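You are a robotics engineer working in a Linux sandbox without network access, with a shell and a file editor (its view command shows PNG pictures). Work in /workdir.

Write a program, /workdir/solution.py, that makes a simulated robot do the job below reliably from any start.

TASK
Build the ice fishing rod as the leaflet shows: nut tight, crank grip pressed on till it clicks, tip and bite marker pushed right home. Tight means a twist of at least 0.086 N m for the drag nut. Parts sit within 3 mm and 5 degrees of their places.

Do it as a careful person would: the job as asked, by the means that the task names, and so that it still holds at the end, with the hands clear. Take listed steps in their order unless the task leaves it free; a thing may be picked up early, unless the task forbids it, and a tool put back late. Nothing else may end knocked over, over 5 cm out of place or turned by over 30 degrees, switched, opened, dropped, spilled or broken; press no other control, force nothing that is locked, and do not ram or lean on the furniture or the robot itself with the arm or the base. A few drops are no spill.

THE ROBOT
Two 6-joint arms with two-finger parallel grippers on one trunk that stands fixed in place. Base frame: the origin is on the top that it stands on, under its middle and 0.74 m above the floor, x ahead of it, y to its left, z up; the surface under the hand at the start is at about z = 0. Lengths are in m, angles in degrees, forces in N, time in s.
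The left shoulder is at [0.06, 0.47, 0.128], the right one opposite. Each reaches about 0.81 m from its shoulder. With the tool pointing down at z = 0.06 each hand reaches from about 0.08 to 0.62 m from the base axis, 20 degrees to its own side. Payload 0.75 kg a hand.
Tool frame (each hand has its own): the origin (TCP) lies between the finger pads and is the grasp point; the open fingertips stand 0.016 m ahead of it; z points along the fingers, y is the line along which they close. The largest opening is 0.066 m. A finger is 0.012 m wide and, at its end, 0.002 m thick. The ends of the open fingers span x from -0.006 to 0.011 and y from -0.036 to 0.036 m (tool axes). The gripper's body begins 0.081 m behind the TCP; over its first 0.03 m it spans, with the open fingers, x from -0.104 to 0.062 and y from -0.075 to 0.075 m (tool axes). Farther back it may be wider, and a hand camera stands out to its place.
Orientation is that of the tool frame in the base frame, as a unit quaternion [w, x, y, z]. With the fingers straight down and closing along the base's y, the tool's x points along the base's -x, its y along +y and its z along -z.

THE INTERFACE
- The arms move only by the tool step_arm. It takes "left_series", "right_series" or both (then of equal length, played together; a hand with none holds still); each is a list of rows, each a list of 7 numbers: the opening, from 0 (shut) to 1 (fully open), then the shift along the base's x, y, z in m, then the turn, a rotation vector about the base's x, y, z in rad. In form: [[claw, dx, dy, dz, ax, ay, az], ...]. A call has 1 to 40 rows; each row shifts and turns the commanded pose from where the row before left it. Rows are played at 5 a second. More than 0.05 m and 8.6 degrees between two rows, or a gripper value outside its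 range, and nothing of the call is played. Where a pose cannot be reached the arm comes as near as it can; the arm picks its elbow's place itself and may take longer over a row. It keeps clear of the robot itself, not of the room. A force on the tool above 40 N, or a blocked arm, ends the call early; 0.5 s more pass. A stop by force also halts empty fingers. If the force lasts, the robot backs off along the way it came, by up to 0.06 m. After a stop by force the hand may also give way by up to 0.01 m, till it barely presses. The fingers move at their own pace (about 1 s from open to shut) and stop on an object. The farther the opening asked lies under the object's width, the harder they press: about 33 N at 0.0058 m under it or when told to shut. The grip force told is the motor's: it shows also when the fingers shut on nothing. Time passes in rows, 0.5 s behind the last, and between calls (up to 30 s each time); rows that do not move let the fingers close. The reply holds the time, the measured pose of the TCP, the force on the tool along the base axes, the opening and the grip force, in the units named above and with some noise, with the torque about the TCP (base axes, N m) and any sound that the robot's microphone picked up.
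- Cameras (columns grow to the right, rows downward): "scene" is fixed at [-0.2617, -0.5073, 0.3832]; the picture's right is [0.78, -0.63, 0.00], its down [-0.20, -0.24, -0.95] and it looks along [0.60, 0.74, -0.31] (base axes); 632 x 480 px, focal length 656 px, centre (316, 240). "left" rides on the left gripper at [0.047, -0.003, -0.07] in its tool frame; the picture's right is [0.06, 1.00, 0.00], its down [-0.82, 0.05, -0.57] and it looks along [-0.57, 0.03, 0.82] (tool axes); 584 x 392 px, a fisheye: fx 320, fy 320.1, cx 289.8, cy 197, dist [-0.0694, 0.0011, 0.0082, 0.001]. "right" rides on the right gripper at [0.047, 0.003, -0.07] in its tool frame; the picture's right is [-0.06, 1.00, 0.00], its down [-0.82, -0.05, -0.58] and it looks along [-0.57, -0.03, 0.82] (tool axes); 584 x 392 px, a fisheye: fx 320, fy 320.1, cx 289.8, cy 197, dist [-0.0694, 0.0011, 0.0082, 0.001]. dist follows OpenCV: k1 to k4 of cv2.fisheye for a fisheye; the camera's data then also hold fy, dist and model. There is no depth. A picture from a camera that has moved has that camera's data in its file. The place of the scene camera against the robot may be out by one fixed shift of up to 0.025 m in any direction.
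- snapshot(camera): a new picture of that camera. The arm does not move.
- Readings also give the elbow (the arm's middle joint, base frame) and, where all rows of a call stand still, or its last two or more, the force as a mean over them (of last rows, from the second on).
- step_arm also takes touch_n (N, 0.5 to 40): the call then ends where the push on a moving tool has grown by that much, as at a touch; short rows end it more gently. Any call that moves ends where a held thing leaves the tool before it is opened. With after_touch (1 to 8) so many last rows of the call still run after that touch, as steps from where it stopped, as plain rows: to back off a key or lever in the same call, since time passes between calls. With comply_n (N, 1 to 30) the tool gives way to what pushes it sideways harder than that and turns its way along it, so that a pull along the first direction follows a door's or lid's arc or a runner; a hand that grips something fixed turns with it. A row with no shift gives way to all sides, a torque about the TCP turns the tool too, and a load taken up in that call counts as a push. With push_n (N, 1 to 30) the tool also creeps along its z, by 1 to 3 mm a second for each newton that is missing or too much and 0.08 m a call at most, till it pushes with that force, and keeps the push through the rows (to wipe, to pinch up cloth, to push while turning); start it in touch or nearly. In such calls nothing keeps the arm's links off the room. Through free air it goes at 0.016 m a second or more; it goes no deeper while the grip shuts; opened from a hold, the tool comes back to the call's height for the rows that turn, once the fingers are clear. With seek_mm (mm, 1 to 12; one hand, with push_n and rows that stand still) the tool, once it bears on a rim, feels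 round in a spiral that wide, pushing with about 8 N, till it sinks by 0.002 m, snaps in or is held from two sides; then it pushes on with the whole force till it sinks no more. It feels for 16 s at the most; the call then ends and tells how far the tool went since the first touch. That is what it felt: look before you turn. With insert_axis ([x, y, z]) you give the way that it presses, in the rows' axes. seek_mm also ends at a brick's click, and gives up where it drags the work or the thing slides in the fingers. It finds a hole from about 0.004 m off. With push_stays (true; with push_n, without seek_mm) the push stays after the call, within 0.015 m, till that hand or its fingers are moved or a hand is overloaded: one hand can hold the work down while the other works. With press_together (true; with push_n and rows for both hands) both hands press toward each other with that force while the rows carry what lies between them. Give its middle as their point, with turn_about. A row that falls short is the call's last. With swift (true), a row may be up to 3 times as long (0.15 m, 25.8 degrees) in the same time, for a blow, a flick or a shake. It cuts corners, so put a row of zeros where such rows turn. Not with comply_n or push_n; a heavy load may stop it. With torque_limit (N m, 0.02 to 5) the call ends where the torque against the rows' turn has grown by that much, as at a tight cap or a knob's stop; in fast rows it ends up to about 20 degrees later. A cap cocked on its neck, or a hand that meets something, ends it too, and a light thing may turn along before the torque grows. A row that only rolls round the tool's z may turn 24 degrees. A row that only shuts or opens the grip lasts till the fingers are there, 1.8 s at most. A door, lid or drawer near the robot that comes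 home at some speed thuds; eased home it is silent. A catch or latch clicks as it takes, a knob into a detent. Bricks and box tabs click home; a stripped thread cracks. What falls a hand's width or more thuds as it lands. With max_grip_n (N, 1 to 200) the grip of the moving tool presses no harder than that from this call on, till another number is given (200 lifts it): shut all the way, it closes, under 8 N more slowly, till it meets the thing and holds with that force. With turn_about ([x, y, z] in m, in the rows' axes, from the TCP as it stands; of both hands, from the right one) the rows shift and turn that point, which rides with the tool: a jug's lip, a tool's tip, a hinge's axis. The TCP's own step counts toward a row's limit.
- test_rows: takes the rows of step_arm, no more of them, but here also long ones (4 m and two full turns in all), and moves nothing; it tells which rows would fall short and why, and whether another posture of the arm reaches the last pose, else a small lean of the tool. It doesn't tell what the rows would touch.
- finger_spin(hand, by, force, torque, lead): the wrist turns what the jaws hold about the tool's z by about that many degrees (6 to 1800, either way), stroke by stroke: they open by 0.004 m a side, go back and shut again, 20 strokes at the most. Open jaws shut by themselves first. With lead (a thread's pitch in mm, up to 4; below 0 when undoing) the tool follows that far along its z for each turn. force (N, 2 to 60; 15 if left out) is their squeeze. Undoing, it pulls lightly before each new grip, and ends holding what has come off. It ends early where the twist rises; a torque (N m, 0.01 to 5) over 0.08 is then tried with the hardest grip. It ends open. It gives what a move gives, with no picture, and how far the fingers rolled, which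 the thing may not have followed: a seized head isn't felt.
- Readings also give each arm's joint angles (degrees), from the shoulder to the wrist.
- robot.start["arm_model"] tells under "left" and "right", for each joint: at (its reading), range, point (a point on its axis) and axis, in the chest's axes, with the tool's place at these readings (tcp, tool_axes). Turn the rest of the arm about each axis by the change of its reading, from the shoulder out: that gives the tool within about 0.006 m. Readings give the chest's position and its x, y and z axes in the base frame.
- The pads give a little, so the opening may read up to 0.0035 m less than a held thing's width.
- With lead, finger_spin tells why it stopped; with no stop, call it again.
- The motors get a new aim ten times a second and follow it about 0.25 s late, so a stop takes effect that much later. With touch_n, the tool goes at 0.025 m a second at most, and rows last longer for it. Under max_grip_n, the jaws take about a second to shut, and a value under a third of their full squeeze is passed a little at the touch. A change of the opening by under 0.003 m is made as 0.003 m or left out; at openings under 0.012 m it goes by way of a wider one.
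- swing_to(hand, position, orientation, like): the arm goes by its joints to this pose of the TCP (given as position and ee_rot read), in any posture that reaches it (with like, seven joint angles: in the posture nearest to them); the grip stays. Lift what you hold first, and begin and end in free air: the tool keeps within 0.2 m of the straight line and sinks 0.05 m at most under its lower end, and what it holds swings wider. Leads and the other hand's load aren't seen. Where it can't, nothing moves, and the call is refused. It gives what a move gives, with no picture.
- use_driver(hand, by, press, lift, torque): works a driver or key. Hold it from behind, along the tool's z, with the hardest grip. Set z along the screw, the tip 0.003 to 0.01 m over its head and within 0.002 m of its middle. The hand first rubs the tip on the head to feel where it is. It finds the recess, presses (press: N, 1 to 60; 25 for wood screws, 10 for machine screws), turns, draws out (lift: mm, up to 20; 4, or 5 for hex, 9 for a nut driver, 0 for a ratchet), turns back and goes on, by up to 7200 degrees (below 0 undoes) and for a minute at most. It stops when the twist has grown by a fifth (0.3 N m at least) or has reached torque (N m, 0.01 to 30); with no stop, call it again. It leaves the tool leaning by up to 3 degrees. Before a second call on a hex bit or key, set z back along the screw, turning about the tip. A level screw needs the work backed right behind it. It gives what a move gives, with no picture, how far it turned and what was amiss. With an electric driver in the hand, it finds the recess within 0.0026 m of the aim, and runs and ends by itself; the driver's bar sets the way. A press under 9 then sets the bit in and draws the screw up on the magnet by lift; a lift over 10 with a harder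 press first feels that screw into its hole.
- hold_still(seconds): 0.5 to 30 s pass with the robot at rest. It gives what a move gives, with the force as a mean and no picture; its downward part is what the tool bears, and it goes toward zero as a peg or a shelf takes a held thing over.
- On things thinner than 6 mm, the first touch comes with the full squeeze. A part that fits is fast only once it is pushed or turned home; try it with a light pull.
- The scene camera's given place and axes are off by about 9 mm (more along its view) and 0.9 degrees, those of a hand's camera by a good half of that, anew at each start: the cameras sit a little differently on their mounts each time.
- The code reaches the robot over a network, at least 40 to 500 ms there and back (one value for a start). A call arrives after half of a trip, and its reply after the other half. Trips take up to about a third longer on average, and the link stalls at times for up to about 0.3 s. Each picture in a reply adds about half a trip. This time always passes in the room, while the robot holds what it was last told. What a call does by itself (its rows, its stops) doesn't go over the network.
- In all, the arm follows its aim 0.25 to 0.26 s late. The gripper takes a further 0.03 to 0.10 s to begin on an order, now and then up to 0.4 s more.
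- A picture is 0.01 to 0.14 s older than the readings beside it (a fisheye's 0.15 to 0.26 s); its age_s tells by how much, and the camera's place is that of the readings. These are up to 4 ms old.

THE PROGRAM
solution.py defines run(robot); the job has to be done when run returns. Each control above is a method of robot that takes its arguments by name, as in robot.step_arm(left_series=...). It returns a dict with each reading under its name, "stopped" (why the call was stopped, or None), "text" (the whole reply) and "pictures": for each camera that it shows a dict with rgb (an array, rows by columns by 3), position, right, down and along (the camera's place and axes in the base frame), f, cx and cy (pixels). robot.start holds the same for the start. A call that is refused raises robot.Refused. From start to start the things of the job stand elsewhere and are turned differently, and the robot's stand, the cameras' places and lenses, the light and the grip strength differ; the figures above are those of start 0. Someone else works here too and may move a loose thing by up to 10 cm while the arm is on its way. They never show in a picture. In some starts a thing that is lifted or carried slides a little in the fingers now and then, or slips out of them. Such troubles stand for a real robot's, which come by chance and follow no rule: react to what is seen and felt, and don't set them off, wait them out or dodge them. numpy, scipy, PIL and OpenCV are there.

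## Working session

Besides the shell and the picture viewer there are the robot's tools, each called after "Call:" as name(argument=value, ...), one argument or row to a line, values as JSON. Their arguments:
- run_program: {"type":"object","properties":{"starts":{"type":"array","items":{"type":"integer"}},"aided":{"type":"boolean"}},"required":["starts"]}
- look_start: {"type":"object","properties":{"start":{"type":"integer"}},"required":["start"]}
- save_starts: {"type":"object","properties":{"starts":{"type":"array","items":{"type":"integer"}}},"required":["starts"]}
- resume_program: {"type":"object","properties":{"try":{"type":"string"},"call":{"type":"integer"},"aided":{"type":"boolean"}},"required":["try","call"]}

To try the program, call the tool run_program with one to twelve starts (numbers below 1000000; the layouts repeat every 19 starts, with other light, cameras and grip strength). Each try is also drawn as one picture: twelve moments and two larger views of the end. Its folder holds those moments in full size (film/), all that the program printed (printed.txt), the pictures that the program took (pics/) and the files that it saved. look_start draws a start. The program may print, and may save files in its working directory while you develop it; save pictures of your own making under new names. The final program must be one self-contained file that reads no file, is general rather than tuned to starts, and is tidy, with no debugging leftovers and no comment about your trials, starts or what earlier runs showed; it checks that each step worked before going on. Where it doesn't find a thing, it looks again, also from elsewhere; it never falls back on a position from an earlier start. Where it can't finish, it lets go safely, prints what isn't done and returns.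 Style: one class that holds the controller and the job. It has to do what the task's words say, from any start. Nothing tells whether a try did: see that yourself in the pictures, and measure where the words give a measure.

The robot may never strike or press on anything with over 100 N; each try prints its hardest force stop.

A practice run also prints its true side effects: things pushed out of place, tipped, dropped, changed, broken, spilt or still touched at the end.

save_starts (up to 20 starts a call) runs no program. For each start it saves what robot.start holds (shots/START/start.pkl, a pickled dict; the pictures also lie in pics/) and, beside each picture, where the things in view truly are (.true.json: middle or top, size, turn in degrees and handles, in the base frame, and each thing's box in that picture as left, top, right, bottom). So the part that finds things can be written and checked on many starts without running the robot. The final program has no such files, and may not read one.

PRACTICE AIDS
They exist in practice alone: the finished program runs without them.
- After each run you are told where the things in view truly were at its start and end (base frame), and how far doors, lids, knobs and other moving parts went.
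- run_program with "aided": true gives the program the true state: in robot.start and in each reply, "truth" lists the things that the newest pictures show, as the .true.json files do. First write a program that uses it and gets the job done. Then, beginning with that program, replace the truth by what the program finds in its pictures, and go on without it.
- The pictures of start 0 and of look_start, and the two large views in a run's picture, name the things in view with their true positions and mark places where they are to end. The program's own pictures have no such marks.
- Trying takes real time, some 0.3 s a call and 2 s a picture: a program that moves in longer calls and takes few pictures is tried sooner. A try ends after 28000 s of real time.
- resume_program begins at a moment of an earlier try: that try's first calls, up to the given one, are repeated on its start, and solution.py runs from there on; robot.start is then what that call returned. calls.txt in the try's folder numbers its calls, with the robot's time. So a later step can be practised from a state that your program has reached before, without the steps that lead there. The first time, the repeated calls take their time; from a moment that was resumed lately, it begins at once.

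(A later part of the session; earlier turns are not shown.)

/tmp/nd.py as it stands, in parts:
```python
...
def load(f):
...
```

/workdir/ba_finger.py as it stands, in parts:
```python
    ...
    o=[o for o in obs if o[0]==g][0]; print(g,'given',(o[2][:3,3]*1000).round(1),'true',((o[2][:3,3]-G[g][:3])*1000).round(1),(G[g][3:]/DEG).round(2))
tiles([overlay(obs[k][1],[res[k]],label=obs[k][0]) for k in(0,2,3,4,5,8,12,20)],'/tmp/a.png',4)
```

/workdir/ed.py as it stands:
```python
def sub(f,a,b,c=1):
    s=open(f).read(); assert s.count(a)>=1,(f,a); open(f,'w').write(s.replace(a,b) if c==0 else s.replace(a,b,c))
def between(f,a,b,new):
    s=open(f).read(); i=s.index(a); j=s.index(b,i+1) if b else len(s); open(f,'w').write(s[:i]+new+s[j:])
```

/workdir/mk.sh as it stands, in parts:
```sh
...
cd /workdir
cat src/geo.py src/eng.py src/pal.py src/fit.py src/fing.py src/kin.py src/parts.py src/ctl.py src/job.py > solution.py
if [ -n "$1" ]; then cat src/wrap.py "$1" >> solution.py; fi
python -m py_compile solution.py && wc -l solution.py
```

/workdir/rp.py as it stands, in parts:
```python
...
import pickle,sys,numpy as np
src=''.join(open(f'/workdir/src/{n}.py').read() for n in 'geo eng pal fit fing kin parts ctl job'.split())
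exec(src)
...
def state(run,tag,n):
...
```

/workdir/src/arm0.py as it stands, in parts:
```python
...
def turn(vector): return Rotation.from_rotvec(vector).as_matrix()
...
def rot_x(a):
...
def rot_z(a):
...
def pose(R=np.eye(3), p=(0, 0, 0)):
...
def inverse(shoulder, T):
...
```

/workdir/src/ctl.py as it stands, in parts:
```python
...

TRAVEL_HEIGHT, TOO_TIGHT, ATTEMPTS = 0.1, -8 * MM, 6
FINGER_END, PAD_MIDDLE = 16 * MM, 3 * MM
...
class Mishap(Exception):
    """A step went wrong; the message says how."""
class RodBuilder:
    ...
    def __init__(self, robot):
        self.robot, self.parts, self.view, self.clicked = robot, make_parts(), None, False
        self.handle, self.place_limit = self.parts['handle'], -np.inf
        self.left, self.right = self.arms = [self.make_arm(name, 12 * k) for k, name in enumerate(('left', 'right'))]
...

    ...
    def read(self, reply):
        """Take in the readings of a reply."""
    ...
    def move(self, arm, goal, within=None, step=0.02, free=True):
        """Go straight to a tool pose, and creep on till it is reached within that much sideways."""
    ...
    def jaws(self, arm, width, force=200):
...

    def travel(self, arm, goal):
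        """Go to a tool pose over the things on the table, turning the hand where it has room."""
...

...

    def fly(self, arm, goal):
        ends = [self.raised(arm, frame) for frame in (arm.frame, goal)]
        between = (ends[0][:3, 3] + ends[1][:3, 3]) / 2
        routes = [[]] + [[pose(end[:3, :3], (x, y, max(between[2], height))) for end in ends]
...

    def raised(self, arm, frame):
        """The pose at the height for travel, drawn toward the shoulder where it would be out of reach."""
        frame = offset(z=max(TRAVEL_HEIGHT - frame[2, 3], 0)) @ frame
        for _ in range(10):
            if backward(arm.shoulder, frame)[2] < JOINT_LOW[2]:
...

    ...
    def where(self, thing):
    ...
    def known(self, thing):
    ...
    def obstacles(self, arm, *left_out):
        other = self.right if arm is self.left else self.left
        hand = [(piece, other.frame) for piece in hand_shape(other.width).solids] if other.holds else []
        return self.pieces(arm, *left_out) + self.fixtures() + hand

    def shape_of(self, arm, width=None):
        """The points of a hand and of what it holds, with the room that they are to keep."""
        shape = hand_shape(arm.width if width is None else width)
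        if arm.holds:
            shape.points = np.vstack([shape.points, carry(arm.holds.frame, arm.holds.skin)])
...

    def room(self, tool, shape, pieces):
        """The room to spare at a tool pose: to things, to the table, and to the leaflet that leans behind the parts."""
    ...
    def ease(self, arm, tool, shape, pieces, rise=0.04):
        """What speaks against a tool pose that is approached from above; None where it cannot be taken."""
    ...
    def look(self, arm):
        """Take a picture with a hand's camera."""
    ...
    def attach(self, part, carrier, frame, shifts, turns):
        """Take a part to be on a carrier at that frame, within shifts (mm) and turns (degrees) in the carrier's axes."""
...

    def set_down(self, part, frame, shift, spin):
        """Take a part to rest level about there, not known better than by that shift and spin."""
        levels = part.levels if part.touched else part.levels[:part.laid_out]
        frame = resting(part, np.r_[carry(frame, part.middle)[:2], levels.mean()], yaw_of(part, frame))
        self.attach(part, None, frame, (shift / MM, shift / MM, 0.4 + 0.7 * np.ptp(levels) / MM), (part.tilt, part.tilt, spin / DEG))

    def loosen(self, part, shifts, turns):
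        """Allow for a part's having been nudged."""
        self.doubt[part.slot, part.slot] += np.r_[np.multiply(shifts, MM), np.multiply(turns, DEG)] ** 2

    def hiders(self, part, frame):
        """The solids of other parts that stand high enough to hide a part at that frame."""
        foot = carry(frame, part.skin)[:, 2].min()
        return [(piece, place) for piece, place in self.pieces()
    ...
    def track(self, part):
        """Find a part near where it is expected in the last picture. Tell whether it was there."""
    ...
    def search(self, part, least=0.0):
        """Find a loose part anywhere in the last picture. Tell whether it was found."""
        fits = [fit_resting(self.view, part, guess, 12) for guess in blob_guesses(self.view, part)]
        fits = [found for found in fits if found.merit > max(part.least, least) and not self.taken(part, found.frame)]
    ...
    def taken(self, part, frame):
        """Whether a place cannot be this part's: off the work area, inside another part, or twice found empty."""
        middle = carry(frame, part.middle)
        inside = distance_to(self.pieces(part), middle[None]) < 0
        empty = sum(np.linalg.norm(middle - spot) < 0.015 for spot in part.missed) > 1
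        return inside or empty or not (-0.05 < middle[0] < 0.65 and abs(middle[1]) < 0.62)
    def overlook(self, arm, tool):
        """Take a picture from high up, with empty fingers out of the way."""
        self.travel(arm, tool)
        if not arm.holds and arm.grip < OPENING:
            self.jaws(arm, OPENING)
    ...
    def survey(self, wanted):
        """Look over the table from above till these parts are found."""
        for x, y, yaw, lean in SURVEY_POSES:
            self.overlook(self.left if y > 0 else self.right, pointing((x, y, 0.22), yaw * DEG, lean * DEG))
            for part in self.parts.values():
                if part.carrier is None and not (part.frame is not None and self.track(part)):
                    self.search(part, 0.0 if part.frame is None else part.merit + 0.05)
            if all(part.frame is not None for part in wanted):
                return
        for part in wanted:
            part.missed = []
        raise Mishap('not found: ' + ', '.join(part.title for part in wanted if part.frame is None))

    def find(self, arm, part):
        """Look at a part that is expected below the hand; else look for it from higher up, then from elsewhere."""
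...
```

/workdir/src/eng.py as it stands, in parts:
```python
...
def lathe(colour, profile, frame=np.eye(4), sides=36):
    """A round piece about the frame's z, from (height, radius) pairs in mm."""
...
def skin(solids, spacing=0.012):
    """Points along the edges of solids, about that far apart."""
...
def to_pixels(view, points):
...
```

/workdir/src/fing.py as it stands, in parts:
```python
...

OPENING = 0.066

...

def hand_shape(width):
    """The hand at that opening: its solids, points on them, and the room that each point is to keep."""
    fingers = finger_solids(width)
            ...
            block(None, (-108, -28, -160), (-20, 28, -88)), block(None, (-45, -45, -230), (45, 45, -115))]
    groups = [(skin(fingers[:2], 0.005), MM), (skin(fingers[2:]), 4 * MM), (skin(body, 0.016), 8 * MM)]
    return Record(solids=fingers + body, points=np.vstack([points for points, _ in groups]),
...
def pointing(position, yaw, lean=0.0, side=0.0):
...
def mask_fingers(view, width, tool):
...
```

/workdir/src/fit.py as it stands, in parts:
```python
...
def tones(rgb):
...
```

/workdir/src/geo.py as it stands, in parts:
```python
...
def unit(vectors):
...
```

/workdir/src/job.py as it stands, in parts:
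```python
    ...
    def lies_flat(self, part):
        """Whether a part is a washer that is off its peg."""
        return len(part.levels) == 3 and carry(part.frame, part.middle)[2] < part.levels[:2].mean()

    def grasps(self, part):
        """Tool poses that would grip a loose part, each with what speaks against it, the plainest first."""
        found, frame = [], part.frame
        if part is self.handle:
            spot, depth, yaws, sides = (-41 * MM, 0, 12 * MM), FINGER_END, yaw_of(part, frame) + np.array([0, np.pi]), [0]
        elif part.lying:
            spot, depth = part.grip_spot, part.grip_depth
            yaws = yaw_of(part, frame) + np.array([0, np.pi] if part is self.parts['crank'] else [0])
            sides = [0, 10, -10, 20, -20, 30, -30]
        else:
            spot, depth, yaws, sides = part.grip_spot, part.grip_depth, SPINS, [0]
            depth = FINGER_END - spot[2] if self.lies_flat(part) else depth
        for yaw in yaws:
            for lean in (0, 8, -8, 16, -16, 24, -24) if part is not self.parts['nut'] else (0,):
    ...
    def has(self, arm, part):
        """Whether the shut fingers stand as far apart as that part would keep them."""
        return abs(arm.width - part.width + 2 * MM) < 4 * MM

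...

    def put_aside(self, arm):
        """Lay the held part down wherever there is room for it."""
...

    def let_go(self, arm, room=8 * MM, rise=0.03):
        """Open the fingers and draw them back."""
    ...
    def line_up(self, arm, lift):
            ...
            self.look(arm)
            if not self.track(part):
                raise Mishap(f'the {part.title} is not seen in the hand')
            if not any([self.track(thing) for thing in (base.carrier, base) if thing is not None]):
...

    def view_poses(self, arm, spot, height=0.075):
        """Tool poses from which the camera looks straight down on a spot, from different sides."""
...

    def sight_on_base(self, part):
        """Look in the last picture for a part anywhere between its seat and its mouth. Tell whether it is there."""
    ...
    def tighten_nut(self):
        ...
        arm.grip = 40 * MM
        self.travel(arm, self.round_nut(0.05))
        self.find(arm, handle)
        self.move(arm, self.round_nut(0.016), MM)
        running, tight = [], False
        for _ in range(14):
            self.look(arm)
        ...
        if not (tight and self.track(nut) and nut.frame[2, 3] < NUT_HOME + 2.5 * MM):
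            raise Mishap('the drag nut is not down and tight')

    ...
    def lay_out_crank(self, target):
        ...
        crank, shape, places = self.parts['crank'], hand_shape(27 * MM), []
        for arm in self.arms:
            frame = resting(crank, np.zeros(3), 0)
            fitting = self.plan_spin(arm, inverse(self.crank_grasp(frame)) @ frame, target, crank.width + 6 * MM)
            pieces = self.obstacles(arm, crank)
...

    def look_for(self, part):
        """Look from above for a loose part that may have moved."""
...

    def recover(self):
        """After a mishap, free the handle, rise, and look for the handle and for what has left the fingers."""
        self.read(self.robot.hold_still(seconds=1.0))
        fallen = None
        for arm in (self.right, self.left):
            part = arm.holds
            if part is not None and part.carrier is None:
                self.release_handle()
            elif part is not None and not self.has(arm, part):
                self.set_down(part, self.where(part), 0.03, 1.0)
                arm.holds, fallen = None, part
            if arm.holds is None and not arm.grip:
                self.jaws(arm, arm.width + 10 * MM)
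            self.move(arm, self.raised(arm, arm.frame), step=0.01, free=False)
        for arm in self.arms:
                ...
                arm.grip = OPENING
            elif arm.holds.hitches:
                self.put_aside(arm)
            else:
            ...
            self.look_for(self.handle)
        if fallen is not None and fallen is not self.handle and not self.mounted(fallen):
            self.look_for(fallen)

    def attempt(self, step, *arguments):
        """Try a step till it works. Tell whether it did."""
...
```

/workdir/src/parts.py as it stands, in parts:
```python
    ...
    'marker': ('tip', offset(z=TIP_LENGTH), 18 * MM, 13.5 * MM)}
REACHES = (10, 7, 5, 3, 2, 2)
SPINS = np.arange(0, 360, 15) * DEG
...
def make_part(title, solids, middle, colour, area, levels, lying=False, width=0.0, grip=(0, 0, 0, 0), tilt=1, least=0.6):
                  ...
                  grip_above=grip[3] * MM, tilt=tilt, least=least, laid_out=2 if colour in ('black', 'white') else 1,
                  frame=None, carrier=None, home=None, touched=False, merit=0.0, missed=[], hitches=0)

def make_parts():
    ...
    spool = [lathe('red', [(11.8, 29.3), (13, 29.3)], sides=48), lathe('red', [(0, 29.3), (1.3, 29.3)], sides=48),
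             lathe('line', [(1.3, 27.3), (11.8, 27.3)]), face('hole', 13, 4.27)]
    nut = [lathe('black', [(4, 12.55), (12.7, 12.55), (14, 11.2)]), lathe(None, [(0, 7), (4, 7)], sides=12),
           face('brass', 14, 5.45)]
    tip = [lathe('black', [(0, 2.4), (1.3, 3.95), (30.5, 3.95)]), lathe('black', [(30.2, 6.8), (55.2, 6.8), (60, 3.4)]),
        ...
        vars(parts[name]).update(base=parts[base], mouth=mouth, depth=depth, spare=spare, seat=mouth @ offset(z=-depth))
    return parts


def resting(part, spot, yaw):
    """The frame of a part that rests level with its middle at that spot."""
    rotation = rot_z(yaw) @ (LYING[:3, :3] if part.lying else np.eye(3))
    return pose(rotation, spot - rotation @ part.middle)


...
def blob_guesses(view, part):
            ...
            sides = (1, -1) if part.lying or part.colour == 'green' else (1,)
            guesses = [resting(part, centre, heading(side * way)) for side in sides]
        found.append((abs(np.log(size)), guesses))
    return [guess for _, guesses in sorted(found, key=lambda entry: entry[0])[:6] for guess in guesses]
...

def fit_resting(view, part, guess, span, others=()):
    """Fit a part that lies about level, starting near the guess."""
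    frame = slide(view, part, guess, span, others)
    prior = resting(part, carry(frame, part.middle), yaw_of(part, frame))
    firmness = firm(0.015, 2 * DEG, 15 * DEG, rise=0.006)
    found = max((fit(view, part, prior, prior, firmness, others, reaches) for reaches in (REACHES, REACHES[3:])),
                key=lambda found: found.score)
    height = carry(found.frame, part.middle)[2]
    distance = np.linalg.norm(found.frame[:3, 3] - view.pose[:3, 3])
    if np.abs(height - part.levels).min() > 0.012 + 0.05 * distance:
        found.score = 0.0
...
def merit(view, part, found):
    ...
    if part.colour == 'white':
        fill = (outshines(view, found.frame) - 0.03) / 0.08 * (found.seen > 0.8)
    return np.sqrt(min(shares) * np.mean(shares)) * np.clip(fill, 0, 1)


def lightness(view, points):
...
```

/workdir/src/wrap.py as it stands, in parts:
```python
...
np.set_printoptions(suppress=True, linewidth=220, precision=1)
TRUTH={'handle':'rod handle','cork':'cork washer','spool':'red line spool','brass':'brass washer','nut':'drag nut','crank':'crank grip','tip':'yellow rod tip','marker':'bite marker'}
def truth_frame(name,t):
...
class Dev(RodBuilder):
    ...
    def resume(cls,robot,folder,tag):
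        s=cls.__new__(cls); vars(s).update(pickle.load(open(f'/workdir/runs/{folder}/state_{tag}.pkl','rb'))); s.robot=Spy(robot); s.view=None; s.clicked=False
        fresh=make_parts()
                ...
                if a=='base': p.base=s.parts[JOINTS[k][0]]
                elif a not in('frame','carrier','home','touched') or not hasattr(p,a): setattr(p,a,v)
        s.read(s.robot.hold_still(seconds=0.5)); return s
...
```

```bash
cd /workdir && cat > /tmp/ct.py <<'E'
import sys,glob; sys.path.insert(0,'/workdir')
from rp import *
def best(run,name,cond,k=2):
    o=[]
    for f in sorted(glob.glob(f'/workdir/runs/{run}/p*.pkl')):
        p=pickle.load(open(f,'rb')); t=p['truth'].get(name)
        if t and cond(t,p):
            v=make_view(p['pic'],p['tool']@p['mount']); c=to_pixels(v,np.array(t['centre'])); d=np.linalg.norm(t['centre']-v.pose[:3,3])
            if 60<c[0]<520 and 30<c[1]<330: o.append((d,p['n'],c,p))
    o.sort(key=lambda e:e[0]); return [o[0],o[min(len(o)-1,k)]]
ims=[]
for run,name,cond,size,k in (('038_start52','drag nut',lambda t,p:t['tilt']>170 and t['centre'][2]<.01,.03,2),('038_start52','drag nut',lambda t,p:t['tilt']<10 and t['centre'][2]<.01,.03,2),
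   ('038_start51','drag nut',lambda t,p:t['tilt']>70,.04,7),('038_start50','red line spool',lambda t,p:t['tilt']>70 and t['centre'][0]>.27 and t['centre'][2]<.015,.05,2),
   ('038_start49','rod handle',lambda t,p:t['tilt']>70,.1,12),('038_start42','brass washer',lambda t,p:t['centre'][0]<.155,.04,2)):
    for d,n,c,p in best(run,name,cond,k):
        half=int(size/d*320)
        im=cv2.resize(cv2.getRectSubPix(np.ascontiguousarray(p['pic']['rgb'][...,::-1]),(2*half,2*half),tuple(map(float,c))),(300,300),interpolation=cv2.INTER_CUBIC)
        cv2.putText(im,f'{run[-2:]}:{n} d{d:.2f}',(3,14),0,.45,(0,255,255)); ims.append(im)
cv2.imwrite('/tmp/a.png',np.vstack([np.hstack(ims[i:i+4]) for i in range(0,len(ims),4)]))
E
python /tmp/ct.py
```

```text
(no output)
```

View /tmp/a.png

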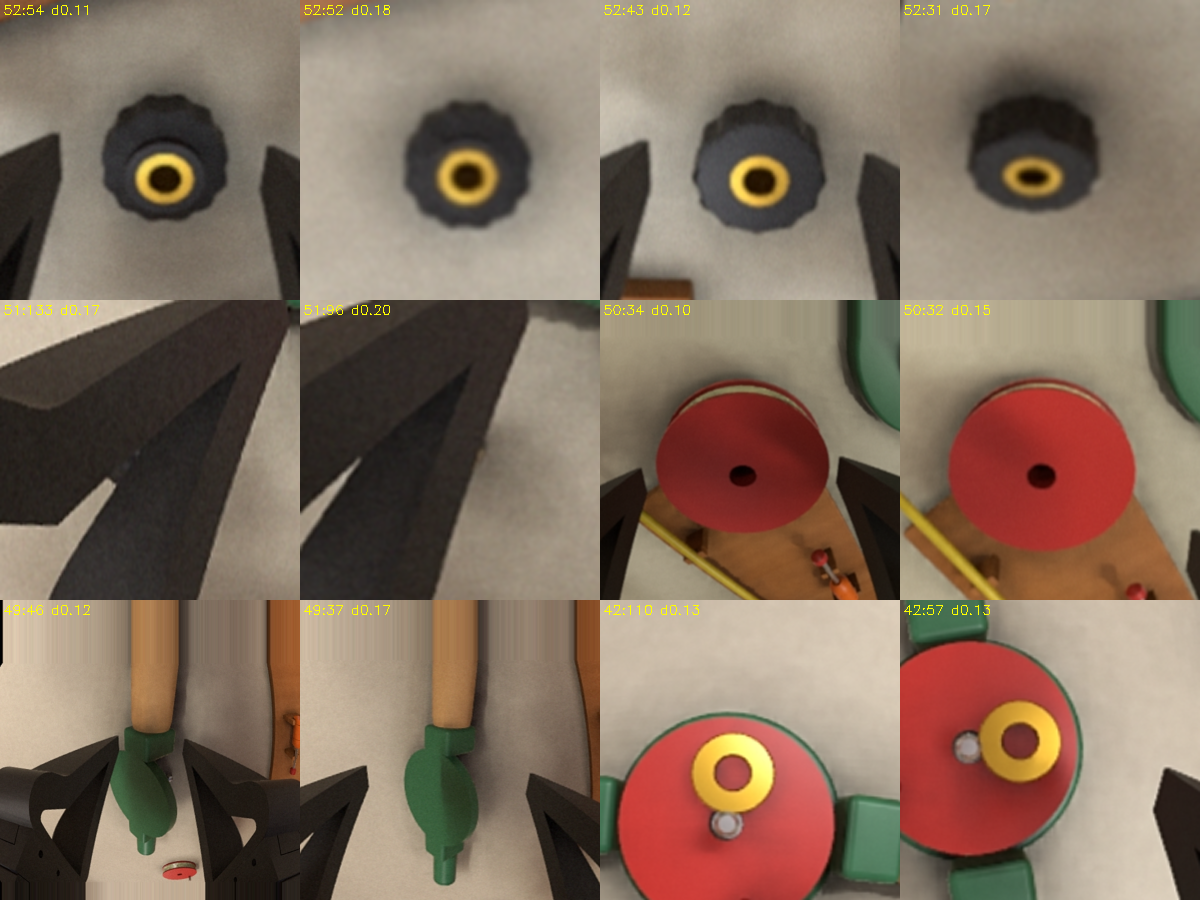

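```bash
cd /workdir && python - <<'E'
from ed import *
J,C='src/job.py','src/ctl.py'
sub(C,'TRAVEL_HEIGHT, TOO_TIGHT, ATTEMPTS = 0.1, -8 * MM, 6','TRAVEL_HEIGHT, CARRY_HEIGHT, TOO_TIGHT, ATTEMPTS = 0.1, 0.075, -8 * MM, 6')
sub(C,'''        frame = offset(z=max(TRAVEL_HEIGHT - frame[2, 3], 0)) @ frame
''','''        height = CARRY_HEIGHT if arm.holds and not arm.holds.lying else TRAVEL_HEIGHT
        frame = offset(z=max(height - frame[2, 3], 0)) @ frame
''')
sub(C,'''        """Take a picture from high up, with empty fingers out of the way."""
        self.travel(arm, tool)
''','''        """Take a picture from high up, with the other arm and empty fingers out of the way."""
        self.park(self.other(arm))
        self.fly(arm, tool)
''')
between(C,'    def travel(self','    def fly(self','''    def other(self, arm):
        return self.right if arm is self.left else self.left

    def travel(self, arm, goal):
        """Go to a tool pose, with the other arm out of the way unless it holds something."""
        if not self.other(arm).holds:
            self.park(self.other(arm))
        self.fly(arm, goal)

    def park(self, arm):
        if not arm.parked:
            self.fly(arm, pointing((0.25, np.sign(arm.shoulder[1]) * 0.42, 0.24), np.pi))
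            arm.parked = True

''')
sub(C,'''    def fly(self, arm, goal):
''','''    def fly(self, arm, goal):
        """Go to a tool pose over the things on the table, turning the hand where it has room."""
''')
sub(C,'''        other = self.right if arm is self.left else self.left
        hand =''','''        other = self.other(arm)
        hand =''')
sub(J,'''            if not self.track(part):
                raise Mishap(f'the {part.title} is not seen in the hand')''','''            if not (self.has(arm, part) and self.track(part)):
                raise Mishap(f'the {part.title} is not seen in the hand')''')
sub(J,'''        self.travel(arm, self.round_nut(0.05))
        self.find(arm, handle)
''','''        self.travel(arm, self.round_nut(0.05))
        self.look(arm)
        if not self.track(handle):
            raise Mishap('the handle is not where it was')
''')
sub(J,'''    def look_for(self, part):''','''    def caught(self, part):
        """Whether a held part is so far in, or so near a level mouth, that lifting it might lift the rod."""
        if part is self.handle or not self.known(part.base):
            return False
        mouth = self.where(part.base) @ part.mouth
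        *aside, before = carry(inverse(mouth), self.where(part)[:3, 3])
        return np.hypot(*aside) < 0.01 and before < (-2 * MM if mouth[2, 2] > 0.5 else 0.015)

    def look_for(self, part):''')
between(J,'''        self.read(self.robot.hold_still(seconds=1.0))
        fallen''','''        for arm in self.arms:
            if arm.holds is None:
                arm.grip = OPENING''','''        self.read(self.robot.hold_still(seconds=1.0))
        for arm in (self.right, self.left):
            part = arm.holds
            if part is not None and part.carrier is None:
                self.release_handle()
            elif part is not None and (not self.has(arm, part) or self.caught(part)):
                self.set_down(part, self.where(part), 0.03, 1.0)
                arm.holds, part.fallen = None, True
            if arm.holds is None and not arm.grip:
                self.jaws(arm, arm.width + 8 * MM)
            self.move(arm, self.raised(arm, arm.frame), step=0.01, free=False)
''')
sub(J,'''        if fallen is not None and fallen is not self.handle and not self.mounted(fallen):
            self.look_for(fallen)
''','''        for part in self.parts.values():
            if part.fallen and part is not self.handle and not self.mounted(part):
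                self.look_for(part)
            part.fallen = False
''')
sub('src/parts.py','touched=False, merit','touched=False, fallen=False, merit')
E
./lg.sh 038_start42 spool 60 150 | grep -A14 "DROP brass" | tail -9; cat > /tmp/b42.py <<'E'
import sys,glob,re; sys.path.insert(0,'/workdir')
from rp import *
L=open('/workdir/runs/038_start42/log.txt').read(); tag=re.findall(r'checkpoint (r\d+)',L[L.index('DROP brass'):])[0]; print(tag)
for n in (57,110):
    s=state('038_start42',tag,n); b=s.parts['brass']; s.track(s.handle)
    for g in blob_guesses(s.view,b):
        f=fit_resting(s.view,b,g,12); print(n,g[:3,3]/MM,f.frame[:3,3]/MM,f.score,f.merit,s.taken(b,f.frame))
    c=to_pixels(s.view,s.where(s.handle)[:3,3]+[-.014,.008,.027]).astype(int); t=tones(s.view.rgb[c[1],c[0]]); print(t,unlike('brass',t))
E
python /tmp/b42.py
```

```text
 [170] jaws left 14 -> 14.3 force 0.0
 [175] p35 track handle ok 0.89/0.79 s0 err [ 8.2 -0.9 -0. ] yaw -0.7
 [179] p36 track handle ok 0.71/0.77 s0 err [ 8.5 -0.9 -0. ] yaw -0.8
 [183] p37 track handle ok 0.73/0.85 s0 err [ 8.7 -1. -0. ] yaw -0.7
 [192] p40 track handle ok 0.89/1.00 s1 err [ 8.6 -1.2 -0. ] yaw -0.7
 [192] p40 track nut ok 0.86/1.00 s0 err [10.3 -2.2 0.7]
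 [192] p40 track crank ok 0.81/1.00 s1 err [ 8.6 -0.7 1.3]
 [192] p40 track tip ok 0.57/0.15 s0 err [ 9.3 -3.8 0. ] yaw -1.1
 [195] p41 track nut ok 0.96/1.00 s0 err [10.4 -2.3 0.6]
r167
57 [160.36  44.09  18.  ] [160.17  44.04  22.61] 0.9305663567813508 0.9532672907366317 True
[-0.32  0.18 -0.89] 1.2709542131241562
110 [163.51  40.11  18.  ] [160.48  43.4   21.69] 0.9221105556524544 0.7470325017505991 True
[ 0.19 -0.07 -0.55] 3.1641825229740506
```

```bash
cd /workdir && python - <<'E'
from ed import *
J,C,P='src/job.py','src/ctl.py','src/parts.py'
sub(P,'''REACHES = (10''','''TUMBLES = {'handle': (134, -134), 'spool': (180,), 'nut': (180, 90, -90)}  # the rolls at which a fall may leave a part
REACHES = (10''')
sub(P,'''           face('brass', 14, 5.45)]''','''           face('brass', 14, 5.45), face('brass', 0, 5.45)]''')
sub(P,'''lathe('line', [(1.3, 27.3), (11.8, 27.3)]), face('hole', 13, 4.27)]''','''lathe('line', [(1.3, 27.3), (11.8, 27.3)]), face('hole', 13, 4.27), face('hole', 0, 4.27)]''')
sub(P,'''    return parts


def resting(part, spot, yaw):
    """The frame of a part that rests level with its middle at that spot."""
    rotation = rot_z(yaw) @ (LYING[:3, :3] if part.lying else np.eye(3))
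    return pose(rotation, spot - rotation @ part.middle)
''','''    for name, part in parts.items():
        part.rolls = np.array((0, *TUMBLES.get(name, ()))) * DEG
    return parts


def resting(part, spot, yaw, roll=0.0):
    """The frame of a part that rests with its middle at that spot."""
    rotation = rot_z(yaw) @ (LYING[:3, :3] if part.lying else rot_x(roll))
    return pose(rotation, spot - rotation @ part.middle)


def tumbled(part, frame):
    return not part.lying and frame[2, 2] < 0.5
''')
sub(P,'''            guesses = [resting(part, centre, heading(side * way)) for side in sides]
''','''            rolls = part.rolls if part.fallen else (0,)
            guesses = [resting(part, centre, heading(side * way), roll) for side in sides for roll in rolls]
''')
sub(P,'''    """Fit a part that lies about level, starting near the guess."""
    frame = slide(view, part, guess, span, others)
    prior = resting(part, carry(frame, part.middle), yaw_of(part, frame))
    firmness = firm(0.015, 2 * DEG, 15 * DEG, rise=0.006)
    found = max((fit(view, part, prior, prior, firmness, others, reaches) for reaches in (REACHES, REACHES[3:])),
''','''    """Fit a part that is at rest, starting near the guess."""
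    prior = slide(view, part, guess, 12)
    firmness = firm(0.015, (8 if part.fallen else 2) * DEG, 15 * DEG, rise=0.006)
    found = max((fit(view, part, prior, prior, firmness, reaches=reaches) for reaches in (REACHES, REACHES[3:])),
''')
sub(P,'def fit_resting(view, part, guess, span, others=()):','def fit_resting(view, part, guess):')
sub(C,'fit_resting(self.view, part, guess, 12)','fit_resting(self.view, part, guess)')
sub(C,'''middle[None]) < 0
''','''middle[None]) < -4 * MM * part.touched
''')
sub(J,'''        """Whether a part is a washer that is off its peg."""
        return len(part.levels) == 3 and carry(part.frame, part.middle)[2] < part.levels[:2].mean()''','''        """Whether a part is a washer that is off its peg, or may be."""
        return len(part.levels) == 3 and (part.touched or carry(part.frame, part.middle)[2] < part.levels[:2].mean())''')
E
cat > tum.py <<'E'
import sys,glob; sys.path.insert(0,'/workdir')
from rp import *
T={'handle':'rod handle','spool':'red line spool','nut':'drag nut'}
def test(run,k,ns):
    part=make_parts()[k]; part.fallen=part.touched=True
    for n in ns:
        try: p=pickle.load(open(f'/workdir/runs/{run}/p{n:03d}.pkl','rb'))
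        except FileNotFoundError: continue
        t=p['truth'].get(T[k])
        if not t or t['centre'][2]>.022 and k!='handle' or p['holds']: continue
        v=make_view(p['pic'],p['tool']@p['mount']); mask_fingers(v,p['width'],p['tool']); o=[]; c=np.array(t['centre']); s=v.pose[:3,3]-c
        if np.linalg.norm(s)>.4: continue
        for g in blob_guesses(v,part):
            f=fit_resting(v,part,g)
            if f.merit>0.3: o.append(f"{np.arctan2(f.frame[2,1],f.frame[2,2])/DEG:.0f}:{f.merit:.2f}/{f.score:.2f}"+(f" pin {pin_bearing(v,f.frame,[])[1]:.2f}" if k=='spool' and f.frame[2,2]>0 else '')+('(far)' if np.linalg.norm(carry(f.frame,part.middle)-c)>.06 else ''))
        print(run[-2:],n,k,'tilt',t['tilt'],f'd {np.linalg.norm(s):.2f} obl {np.arccos(unit(s)[2])/DEG:.0f}',*o)
if __name__=='__main__':
    test('038_start52','nut',[41,42,43,*range(47,55)]); test('038_start51','nut',range(80,100)); test('038_start50','spool',range(17,35)); test('038_start49','handle',range(9,16))
E
python tum.py
```

```text
52 41 nut tilt 0 d 0.17 obl 19
52 42 nut tilt 0 d 0.15 obl 21
52 43 nut tilt 0 d 0.12 obl 28 -0:0.86/0.87
52 47 nut tilt 180 d 0.23 obl 44
52 48 nut tilt 180 d 0.23 obl 46 0:0.70/0.75 180:0.93/0.92
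52 49 nut tilt 180 d 0.23 obl 29 -1:0.81/0.88
52 50 nut tilt 180 d 0.23 obl 45 -3:0.46/0.81
52 51 nut tilt 180 d 0.23 obl 45 -0:0.70/0.80 179:0.68/0.90
52 52 nut tilt 180 d 0.18 obl 16 -0:0.81/0.87 -83:0.52/0.51
52 53 nut tilt 180 d 0.14 obl 23 2:0.70/0.79 -89:0.37/0.37
52 54 nut tilt 180 d 0.11 obl 27 2:0.64/0.72
51 80 nut tilt 90 d 0.31 obl 15
51 84 nut tilt 90 d 0.35 obl 33
51 85 nut tilt 90 d 0.29 obl 21
51 86 nut tilt 90 d 0.27 obl 8
51 87 nut tilt 90 d 0.29 obl 18
51 88 nut tilt 90 d 0.31 obl 24
51 89 nut tilt 90 d 0.33 obl 29
51 90 nut tilt 90 d 0.40 obl 44
51 95 nut tilt 90 d 0.32 obl 27 -92:0.49/0.88
51 96 nut tilt 90 d 0.20 obl 24
51 97 nut tilt 90 d 0.18 obl 31
51 98 nut tilt 90 d 0.17 obl 31
50 18 spool tilt 0 d 0.22 obl 31
50 19 spool tilt 0 d 0.19 obl 41
50 20 spool tilt 0 d 0.20 obl 41
50 21 spool tilt 0 d 0.15 obl 13 -0:0.96/0.95 pin 0.40 180:0.96/0.95
50 22 spool tilt 0 d 0.11 obl 21 -0:0.97/0.96 pin 0.25 -180:0.97/0.96
50 23 spool tilt 0 d 0.10 obl 25 0:0.98/0.95 pin 0.14 -180:0.97/0.94
50 26 spool tilt 175 d 0.20 obl 23 -0:0.86/0.87 pin 0.01 180:0.86/0.88
50 27 spool tilt 175 d 0.17 obl 29 -0:0.93/0.93 pin 0.00 180:0.93/0.94
50 28 spool tilt 175 d 0.17 obl 29
50 29 spool tilt 175 d 0.21 obl 23 5:0.83/0.81 pin 0.00 -174:0.85/0.82
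50 30 spool tilt 175 d 0.17 obl 29 175:0.79/0.89
50 31 spool tilt 175 d 0.17 obl 29 3:0.68/0.90 pin 0.01 -178:0.67/0.92
50 32 spool tilt 175 d 0.15 obl 21 4:0.94/0.92 pin 0.01 -176:0.94/0.91
50 33 spool tilt 175 d 0.12 obl 25 3:0.95/0.88 pin 0.00 -177:0.95/0.88
50 34 spool tilt 175 d 0.10 obl 31 3:0.93/0.84 pin 0.00 -177:0.93/0.83
49 9 handle tilt 0 d 0.13 obl 27 1:0.75/0.91 134:0.30/0.50
49 10 handle tilt 0 d 0.12 obl 30 0:0.73/0.89
49 13 handle tilt 134 d 0.21 obl 25 -8:0.30/0.59
49 14 handle tilt 134 d 0.31 obl 16 -4:0.65/0.66 138:0.50/0.55 -134:0.85/0.91
49 15 handle tilt 134 d 0.18 obl 20 133:0.36/0.47 -134:0.79/0.92
```

```bash
cd /workdir && sed -i "s/lathe(None, \[(0, 7), (4, 7)\], sides=12)/lathe('black', [(0, 7), (4, 7)], sides=24)/" src/parts.py && cat > /tmp/t3.py <<'E'
import sys; sys.path.insert(0,'/workdir')
from tum import *
test('038_start52','nut',[41,42,43,*range(47,55)]); test('038_start51','nut',[79,80,81,85,86,87,88,95,100,101,102,103])
ims=[]
for run,n in (('038_start52',41),('038_start52',42),('038_start51',80),('038_start51',86),('038_start51',87),('038_start51',95)):
    p=pickle.load(open(f'/workdir/runs/{run}/p{n:03d}.pkl','rb')); v=make_view(p['pic'],p['tool']@p['mount']); mask_fingers(v,p['width'],p['tool'])
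    im=p['pic']['rgb'][...,::-1].copy(); m=(colour_map(v,'black')>0.45)*v.free>0; im[m]=im[m]//2+np.uint8([120,0,0]); c=to_pixels(v,np.array(p['truth']['drag nut']['centre']))
    cv2.circle(im,tuple(map(int,c)),45,(0,255,255)); ims.append(cv2.resize(im,(438,294)))
cv2.imwrite('/tmp/a.png',np.vstack([np.hstack(ims[:3]),np.hstack(ims[3:])]))
E
python /tmp/t3.py
```

```text
52 41 nut tilt 0 d 0.17 obl 19
52 42 nut tilt 0 d 0.15 obl 21
52 43 nut tilt 0 d 0.12 obl 28 -0:0.86/0.87 176:0.73/0.77
52 47 nut tilt 180 d 0.23 obl 44
52 48 nut tilt 180 d 0.23 obl 46 0:0.70/0.77 -180:0.81/0.81
52 49 nut tilt 180 d 0.23 obl 29 -1:0.82/0.88 -180:0.94/0.94 83:0.35/0.51
52 50 nut tilt 180 d 0.23 obl 45 -3:0.50/0.81 176:0.84/0.96
52 51 nut tilt 180 d 0.23 obl 45 -1:0.71/0.81 180:0.85/0.85
52 52 nut tilt 180 d 0.18 obl 16 -0:0.82/0.88 180:0.92/0.92 -75:0.50/0.51
52 53 nut tilt 180 d 0.14 obl 23 2:0.71/0.79 -180:0.87/0.88 -87:0.32/0.41
52 54 nut tilt 180 d 0.11 obl 27 2:0.65/0.72 -180:0.82/0.84
51 79 nut tilt 90 d 0.21 obl 24
51 80 nut tilt 90 d 0.31 obl 15
51 85 nut tilt 90 d 0.29 obl 21
51 86 nut tilt 90 d 0.27 obl 8
51 87 nut tilt 90 d 0.29 obl 18
51 88 nut tilt 90 d 0.31 obl 24
51 95 nut tilt 90 d 0.32 obl 27 -92:0.63/0.86
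51 102 nut tilt 90 d 0.35 obl 33
51 103 nut tilt 90 d 0.29 obl 21
```

View /tmp/a.png

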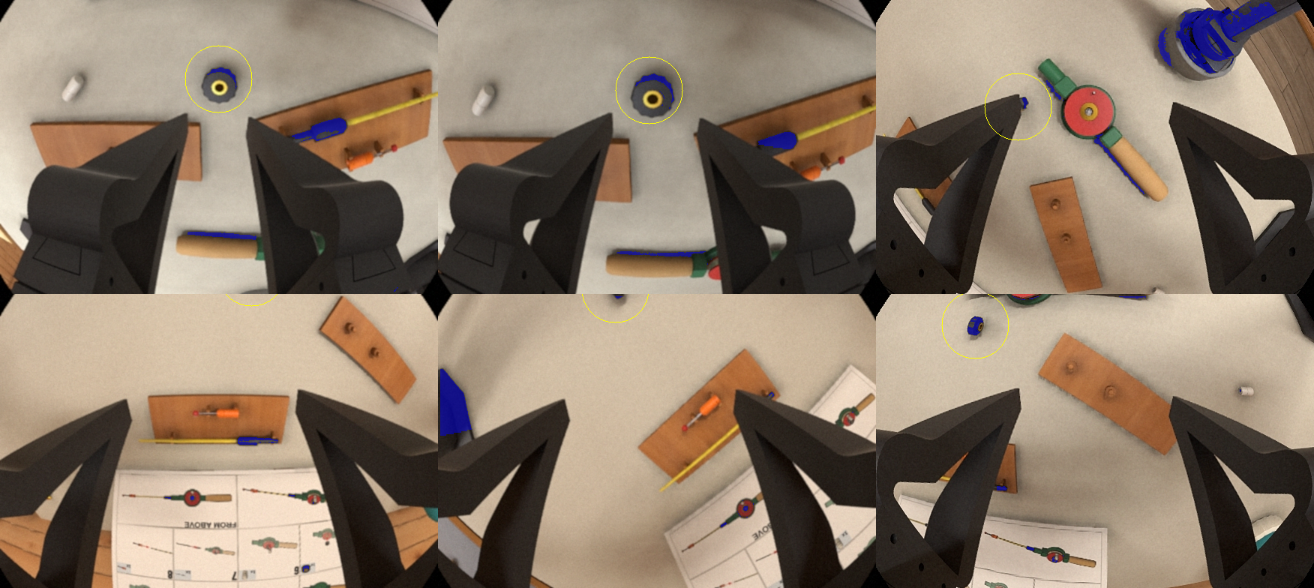

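```bash
cd /workdir && python - <<'E'
from ed import *
J,C,P='src/job.py','src/ctl.py','src/parts.py'
sub(P,"TUMBLES = {'handle': (134, -134), 'spool': (180,), 'nut': (180, 90, -90)}  # the rolls at which a fall may leave a part",
 "TUMBLES = {'handle': (134, -134), 'spool': (180, 90, -90), 'nut': (180, 90, -90)}  # how a fall may leave a part rolled")
sub(P,'''        part.rolls = np.array((0, *TUMBLES.get(name, ()))) * DEG
''','''        part.rolls = np.array((0, *TUMBLES.get(name, ()))) * DEG
    parts['handle'].grip_spot = np.array([-41, 0, 12]) * MM
''')
sub(P,'''        fill = (outshines(view, found.frame) - 0.03) / 0.08 * (found.seen > 0.8)
''','''        fill = (outshines(view, found.frame) - 0.03) / 0.08 * (found.seen > 0.8)
    if part.colour == 'red' and part.fallen:  # only its pin tells the spool's top from its underside
        fill = min(fill, 0.85 if tumbled(part, found.frame) else pin_bearing(view, found.frame, [])[1] / 0.08)
''')
sub(P,'''    if np.abs(height - part.levels).min() > 0.012 + 0.05 * distance:''','''    if np.abs(height - part.levels).min() > 0.012 + 0.05 * distance + 0.012 * part.fallen:''')
sub(P,'''            guesses = [resting(part, centre, heading(side * way), roll) for side in sides for roll in rolls]
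''','''            guesses = [resting(part, centre, heading(side * way), roll) for side in sides for roll in rolls]
            rise = (eye - centre) / (eye - centre)[2]
            guesses = [offset(*(-rise * foot_of(part, guess) * tumbled(part, guess))) @ guess for guess in guesses]
''')
sub(P,'''def tumbled(part, frame):''','''def foot_of(part, frame):
    return carry(frame, part.skin)[:, 2].min()


def tumbled(part, frame):''')
sub(C,"foot = carry(frame, part.skin)[:, 2].min()","foot = foot_of(part, frame)")
between(C,'    def set_down(self','    def loosen(self','''    def set_down(self, part, frame, shift, spin):
        """Take a part to rest about there, not known better than by that shift and spin."""
        if part.fallen and tumbled(part, frame):
            rise, tilt = 5, 8
        else:
            levels = part.levels if part.touched else part.levels[:part.laid_out]
            frame = resting(part, np.r_[carry(frame, part.middle)[:2], levels.mean()], yaw_of(part, frame))
            rise, tilt = 0.4 + 0.7 * np.ptp(levels) / MM, part.tilt
        self.attach(part, None, frame, (shift / MM, shift / MM, rise), (tilt, tilt, spin / DEG))

''')
sub(C,'''        """Look over the table from above till these parts are found."""
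        for x, y, yaw, lean in SURVEY_POSES:
            self.overlook(self.left if y > 0 else self.right, pointing((x, y, 0.22), yaw * DEG, lean * DEG))
''','''        """Look over the table from above till these parts are found; after a vain search, from other angles."""
        aside = pose(rot_z((0, 25, -25)[self.vain_searches % 3] * DEG))
        for x, y, yaw, lean in SURVEY_POSES:
            self.overlook(self.left if y > 0 else self.right, pointing((x, y, 0.22), yaw * DEG, lean * DEG) @ aside)
''')
sub(C,'''                return
        for part in wanted:
''','''                return
        self.vain_searches += 1
        for part in wanted:
''')
sub(C,"self.handle, self.place_limit = self.parts['handle'], -np.inf","self.handle, self.place_limit, self.vain_searches = self.parts['handle'], -np.inf, 0")
between(C,'    def shape_of(self','    def room(self','''    def shape_of(self, arm, width=None):
        return hand_shape(arm.width if width is None else width, carry(arm.holds.frame, arm.holds.skin) if arm.holds else NO_LOAD)

''')
sub('src/fing.py','OPENING = 0.066','OPENING, NO_LOAD = 0.066, np.zeros((0, 3))')
sub('src/fing.py','''def hand_shape(width):
    """The hand at that opening: its solids, points on them, and the room that each point is to keep."""''','''def hand_shape(width, load=NO_LOAD):
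    """The hand at that opening: its solids, points on them and on its load, and the room that each point is to keep."""''')
sub('src/fing.py','(skin(body, 0.016), 8 * MM)]','(skin(body, 0.016), 8 * MM), (load, MM)]')
sub(J,'''        found, frame = [], part.frame
        if part is self.handle:
            spot, depth, yaws, sides = (-41 * MM, 0, 12 * MM), FINGER_END, yaw_of(part, frame) + np.array([0, np.pi]), [0]
        elif part.lying:
            spot, depth = part.grip_spot, part.grip_depth
            yaws = yaw_of(part, frame) + np.array([0, np.pi] if part is self.parts['crank'] else [0])
            sides = [0, 10, -10, 20, -20, 30, -30]
        else:
            spot, depth, yaws, sides = part.grip_spot, part.grip_depth, SPINS, [0]
            depth = FINGER_END - spot[2] if self.lies_flat(part) else depth
''','''        found, frame, spot, yaws = [], part.frame, part.grip_spot, SPINS
        depth = FINGER_END - spot[2] if self.lies_flat(part) else part.grip_depth
        sides = (0, 10, -10, 20, -20, 30, -30) if part.lying else (0,)
        if part is self.handle or part is self.parts['crank']:
            yaws = yaw_of(part, frame) + np.array([0, np.pi])
        elif part.lying:
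            yaws = [yaw_of(part, frame)]
''')
sub(J,"return abs(arm.width - part.width + 2 * MM) < 4 * MM","return -6 * MM < arm.width - part.width < 3 * MM")
between(J,'    def put_aside(self','    def let_go(self','''    def plan_place(self, arm, part, rotation, *holds):
        """The best free place for a part, turned like that but for its yaw, that the hand can reach in all these holds.

        Return the cost and the frame, or None.
        """
        pieces, options = self.obstacles(arm, part), []
        shapes = [hand_shape(min(part.width + 8 * MM, OPENING), carry(hold, part.skin)) for hold in holds]
        for spot, gap in self.free_spots(arm, part):
            for yaw in SPINS[::2]:
                place = pose(rot_z(yaw) @ rotation)
                place = offset(*(spot - carry(place, part.middle))[:2], -foot_of(part, place)) @ place
                strains = [self.ease(arm, offset(z=2 * MM) @ place @ inverse(hold), shape, pieces) for hold, shape in zip(holds, shapes)]
                if None not in strains:
                    options.append((np.mean(strains) + (0.06 - gap) / 0.02, place))
        return min(options, key=lambda entry: entry[0], default=None)

    def put_aside(self, arm):
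        """Lay the held part down wherever there is room for it."""
        part = arm.holds
        best = self.plan_place(arm, part, resting(part, UP, 0)[:3, :3], part.frame)
        if best is None:
            raise Mishap(f'there is no room to lay the {part.title} down')
        self.put_down(arm, best[1])

''')
between(J,'    def view_poses(self','    def sight_on_base','''    def view_poses(self, arm, spot, height=0.075, slant=0.0):
        """Tool poses from which the camera looks down on a spot at that slant, from different sides."""
        tools, chosen = [pointing((0, 0, height), yaw, slant - 25 * DEG) for yaw in SPINS], []
        eyes = [spot + rot_z(yaw)[:, 0] * np.tan(slant) * (height + 0.06) for yaw in SPINS]
        for tool in self.easiest(arm, [offset(*(eye - (tool @ arm.mount)[:3, 3])[:2]) @ tool for eye, tool in zip(eyes, tools)], OPENING):
            if all(tool[:3, 1] @ other[:3, 1] < 0.3 for other in chosen):
                chosen.append(tool)
        return chosen

''')
between(J,'    def look_for(self','    def recover(self','''    def look_for(self, part):
        """Look from above for a loose part that may have moved. Return the arm that is best placed for it."""
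        def handiest():
            return min(self.arms, key=lambda arm: np.linalg.norm(part.frame[:3, 3] - arm.shoulder) + 0.1 * arm.parked)

        if part.frame is None:
            self.survey([part])
        arm = handiest()
        self.park(self.other(arm))
        self.travel(arm, self.view_poses(arm, carry(part.frame, part.middle), 0.115)[0])
        self.loosen(part, (5, 5, 0), (0, 0, 5))
        self.find(arm, part)
        return handiest()

    def stands(self, part):
        """Find a part that has fallen, and tell from close by whether it is the right way up."""
        arm = self.look_for(part)
        for tool in self.view_poses(arm, carry(part.frame, part.middle), 0.09, 25 * DEG)[:2] if len(part.rolls) > 1 else ():
            self.travel(arm, tool)
            self.look(arm)
            if self.search(part) and not tumbled(part, part.frame):
                break
        return not tumbled(part, part.frame)

    def turn_up(self, part):
        """Take a tumbled part aslant, and lay it down with the hand aslant the other way, which rolls it a quarter turn."""
        def aslant(yaw, slant):
            tilts = (0, slant) if part is self.handle else (slant, 0)
            depth = 13 * MM if part is self.parts['nut'] else 9 * MM
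            return pointing(carry(part.frame, part.grip_spot), yaw, *tilts) @ offset(-PAD_MIDDLE, 0, -depth)

        def grasps():
            along = heading(part.frame[:3, 0 if part is self.handle else 2])
            yaws = SPINS[::2] if part.frame[2, 2] < -0.9 else (along, along + np.pi)
            return [(0, aslant(yaw, slant)) for slant in SLANTS for yaw in yaws]

        def release(arm, hold):
            tilts = {np.arccos((aslant(0, slant) @ hold)[2, 2]): slant for slant in SLANTS}
            tilt = min(tilts, key=lambda tilt: tilt + np.pi * (tilt > 55 * DEG and np.abs(part.rolls - tilt).min() > 20 * DEG))
            frame = aslant(0, tilts[tilt]) @ hold
            holds = [inverse(aslant(0, slant)) @ frame for slant in SLANTS[:2]] if tumbled(part, frame) else [hold]
            best = self.plan_place(arm, part, frame[:3, :3], *holds)
            return (best[0] + tilt / (15 * DEG), best[1]) if best else (None, None)

        arm = self.pick(part, lambda: self.plan_grasp(part, self.arms, grasps(), lambda arm, hold: release(arm, hold)[0]))
        _, place = release(arm, part.frame)
        if place is None:
            raise Mishap(f'there is no room to turn the {part.title} over')
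        self.put_down(arm, place)
        arm.grip = OPENING

    def set_upright(self, part):
        for _ in range(5):
            if part.carrier is None and self.stands(part):
                return
            self.turn_up(part)
        raise Mishap(f'the {part.title} does not come to rest the right way up')

''')
between(J,'''            elif arm.holds.hitches:
''','    def attempt(self','''            elif arm.holds.hitches and not arm.holds.fallen:
                self.put_aside(arm)
            else:
                arm.holds.hitches = 1
        for part in self.parts.values():
            if part.fallen and (part is self.handle or not self.mounted(part)):
                self.set_upright(part)
            elif part is self.handle and part.carrier is None and part.frame is not None:
                self.look_for(part)
            part.fallen = False

''')
sub('src/wrap.py',"elif a not in('frame','carrier','home','touched')","elif a not in('frame','carrier','home','touched','fallen')")
sub('src/wrap.py',"s.view=None; s.clicked=False","s.view=None; s.clicked=False; s.vain_searches=0")
E
cat exp/res.py; ./sm.sh 038; for s in 49:handle 50:spool 51:nut 52:nut 42:brass 41:tip; do grep -A8 "DROP ${s#*:}" runs/038_start${s%:*}/log.txt | grep -m1 checkpoint | cut -c1-40; done; cat > /tmp/sv.py <<'E'
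import sys; sys.path.insert(0,'/workdir')
from rp import *
for x,y,yaw,lean in SURVEY_POSES:
    sh=np.array([.06,.47*np.sign(y),.128]); print([round(slack(backward(sh,pointing((x,y,.22),yaw*DEG,lean*DEG)@pose(rot_z(a*DEG))))/DEG) for a in (0,25,-25)],end=' ')
d=pickle.load(open('/workdir/runs/038_start49/state_r44.pkl','rb')) if 0 else None
E
python /tmp/sv.py
```

```text
def go(s):
    for name in STEPS:
        step={'handle': s.lay_out_handle, 'nut': s.fit_nut, 'crank': s.fit_crank, 'tip': s.push_on, 'marker': s.push_on}.get(name,s.slip_on)
        if not s.attempt(s.take_step,step,s.parts[name]): return print('Not done',name)
def run(robot):
    import glob,re
    t=robot.start['t']
    for f in sorted(glob.glob('/workdir/runs/0[3-9]*/log.txt'))[::-1]:
        for tag,tt in re.findall(r'== checkpoint (\w+) call \d+ t ([\d.]+)',open(f).read()):
            if abs(float(tt)-t)<0.051 and f.split('/')[3][:3] in RUNS:
                s=Dev.resume(robot,f.split('/')[3],tag); _print('resumed',f,tag)
                if tag[1].isdigit(): RodBuilder.recover(s)
                return guarded(s,go)
    _print('no checkpoint',t)
41: handle:42 r83 cork:99 spool:148 r173 brass:211 nut:419 r448 r490 crank:605 r663 r685 r745 r796 r847 r898 calls 903 pictures 164 t 1199.5 cpu 41
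42: handle:35 r75 cork:91 r117 spool:133 r167 r236 r298 r360 r422 r484 calls 493 pictures 127 t 678.6 cpu 55
43: r30 handle:38 r69 cork:85 r128 spool:170 r189 brass:242 r277 nut:434 r519 crank:574 tip:653 marker:716 calls 718 pictures 104 t 898.2 cpu 33
48: handle:40 r77 cork:93 r115 spool:131 r167 brass:219 r262 r265 nut:483 r538 crank:575 tip:656 r697 r785 r844 r866 r910 marker:1020 calls 1022 pictures 146 t 1425.1 cpu 44
49: r49 r76 r119 r161 r205 r248 calls 258 pictures 56 t 314.5 cpu 24
50: handle:41 r75 cork:91 r116 r295 r409 r531 r635 r748 calls 757 pictures 107 t 847.1 cpu 37
51: handle:39 r73 cork:89 r108 spool:185 r204 r245 brass:355 r388 r457 r519 r581 r643 r707 calls 716 pictures 168 t 954.8 cpu 75
52: handle:36 r80 cork:96 r132 spool:148 r179 brass:214 r242 r422 r495 r557 r619 r683 calls 692 pictures 142 t 1115.2 cpu 58
== checkpoint r49 call 49 t 61.9 zero L 
== checkpoint r116 call 116 t 154.0 zero
== checkpoint r388 call 388 t 475.7 zero
== checkpoint r242 call 242 t 311.0 zero
== checkpoint r167 call 167 t 202.2 zero
== checkpoint r663 call 663 t 869.9 zero
[27, 27, 27] [33, 33, 33] [39, 39, 39] [22, 22, 22] [27, 27, 27] [32, 32, 32] [28, 28, 28] [45, 20, 49] [25, 25, 25] [35, 35, 35] [11, 11, 11] [11, 11, 11] [27, 27, 27] [43, 43, 35] [10, 10, 10] 
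```

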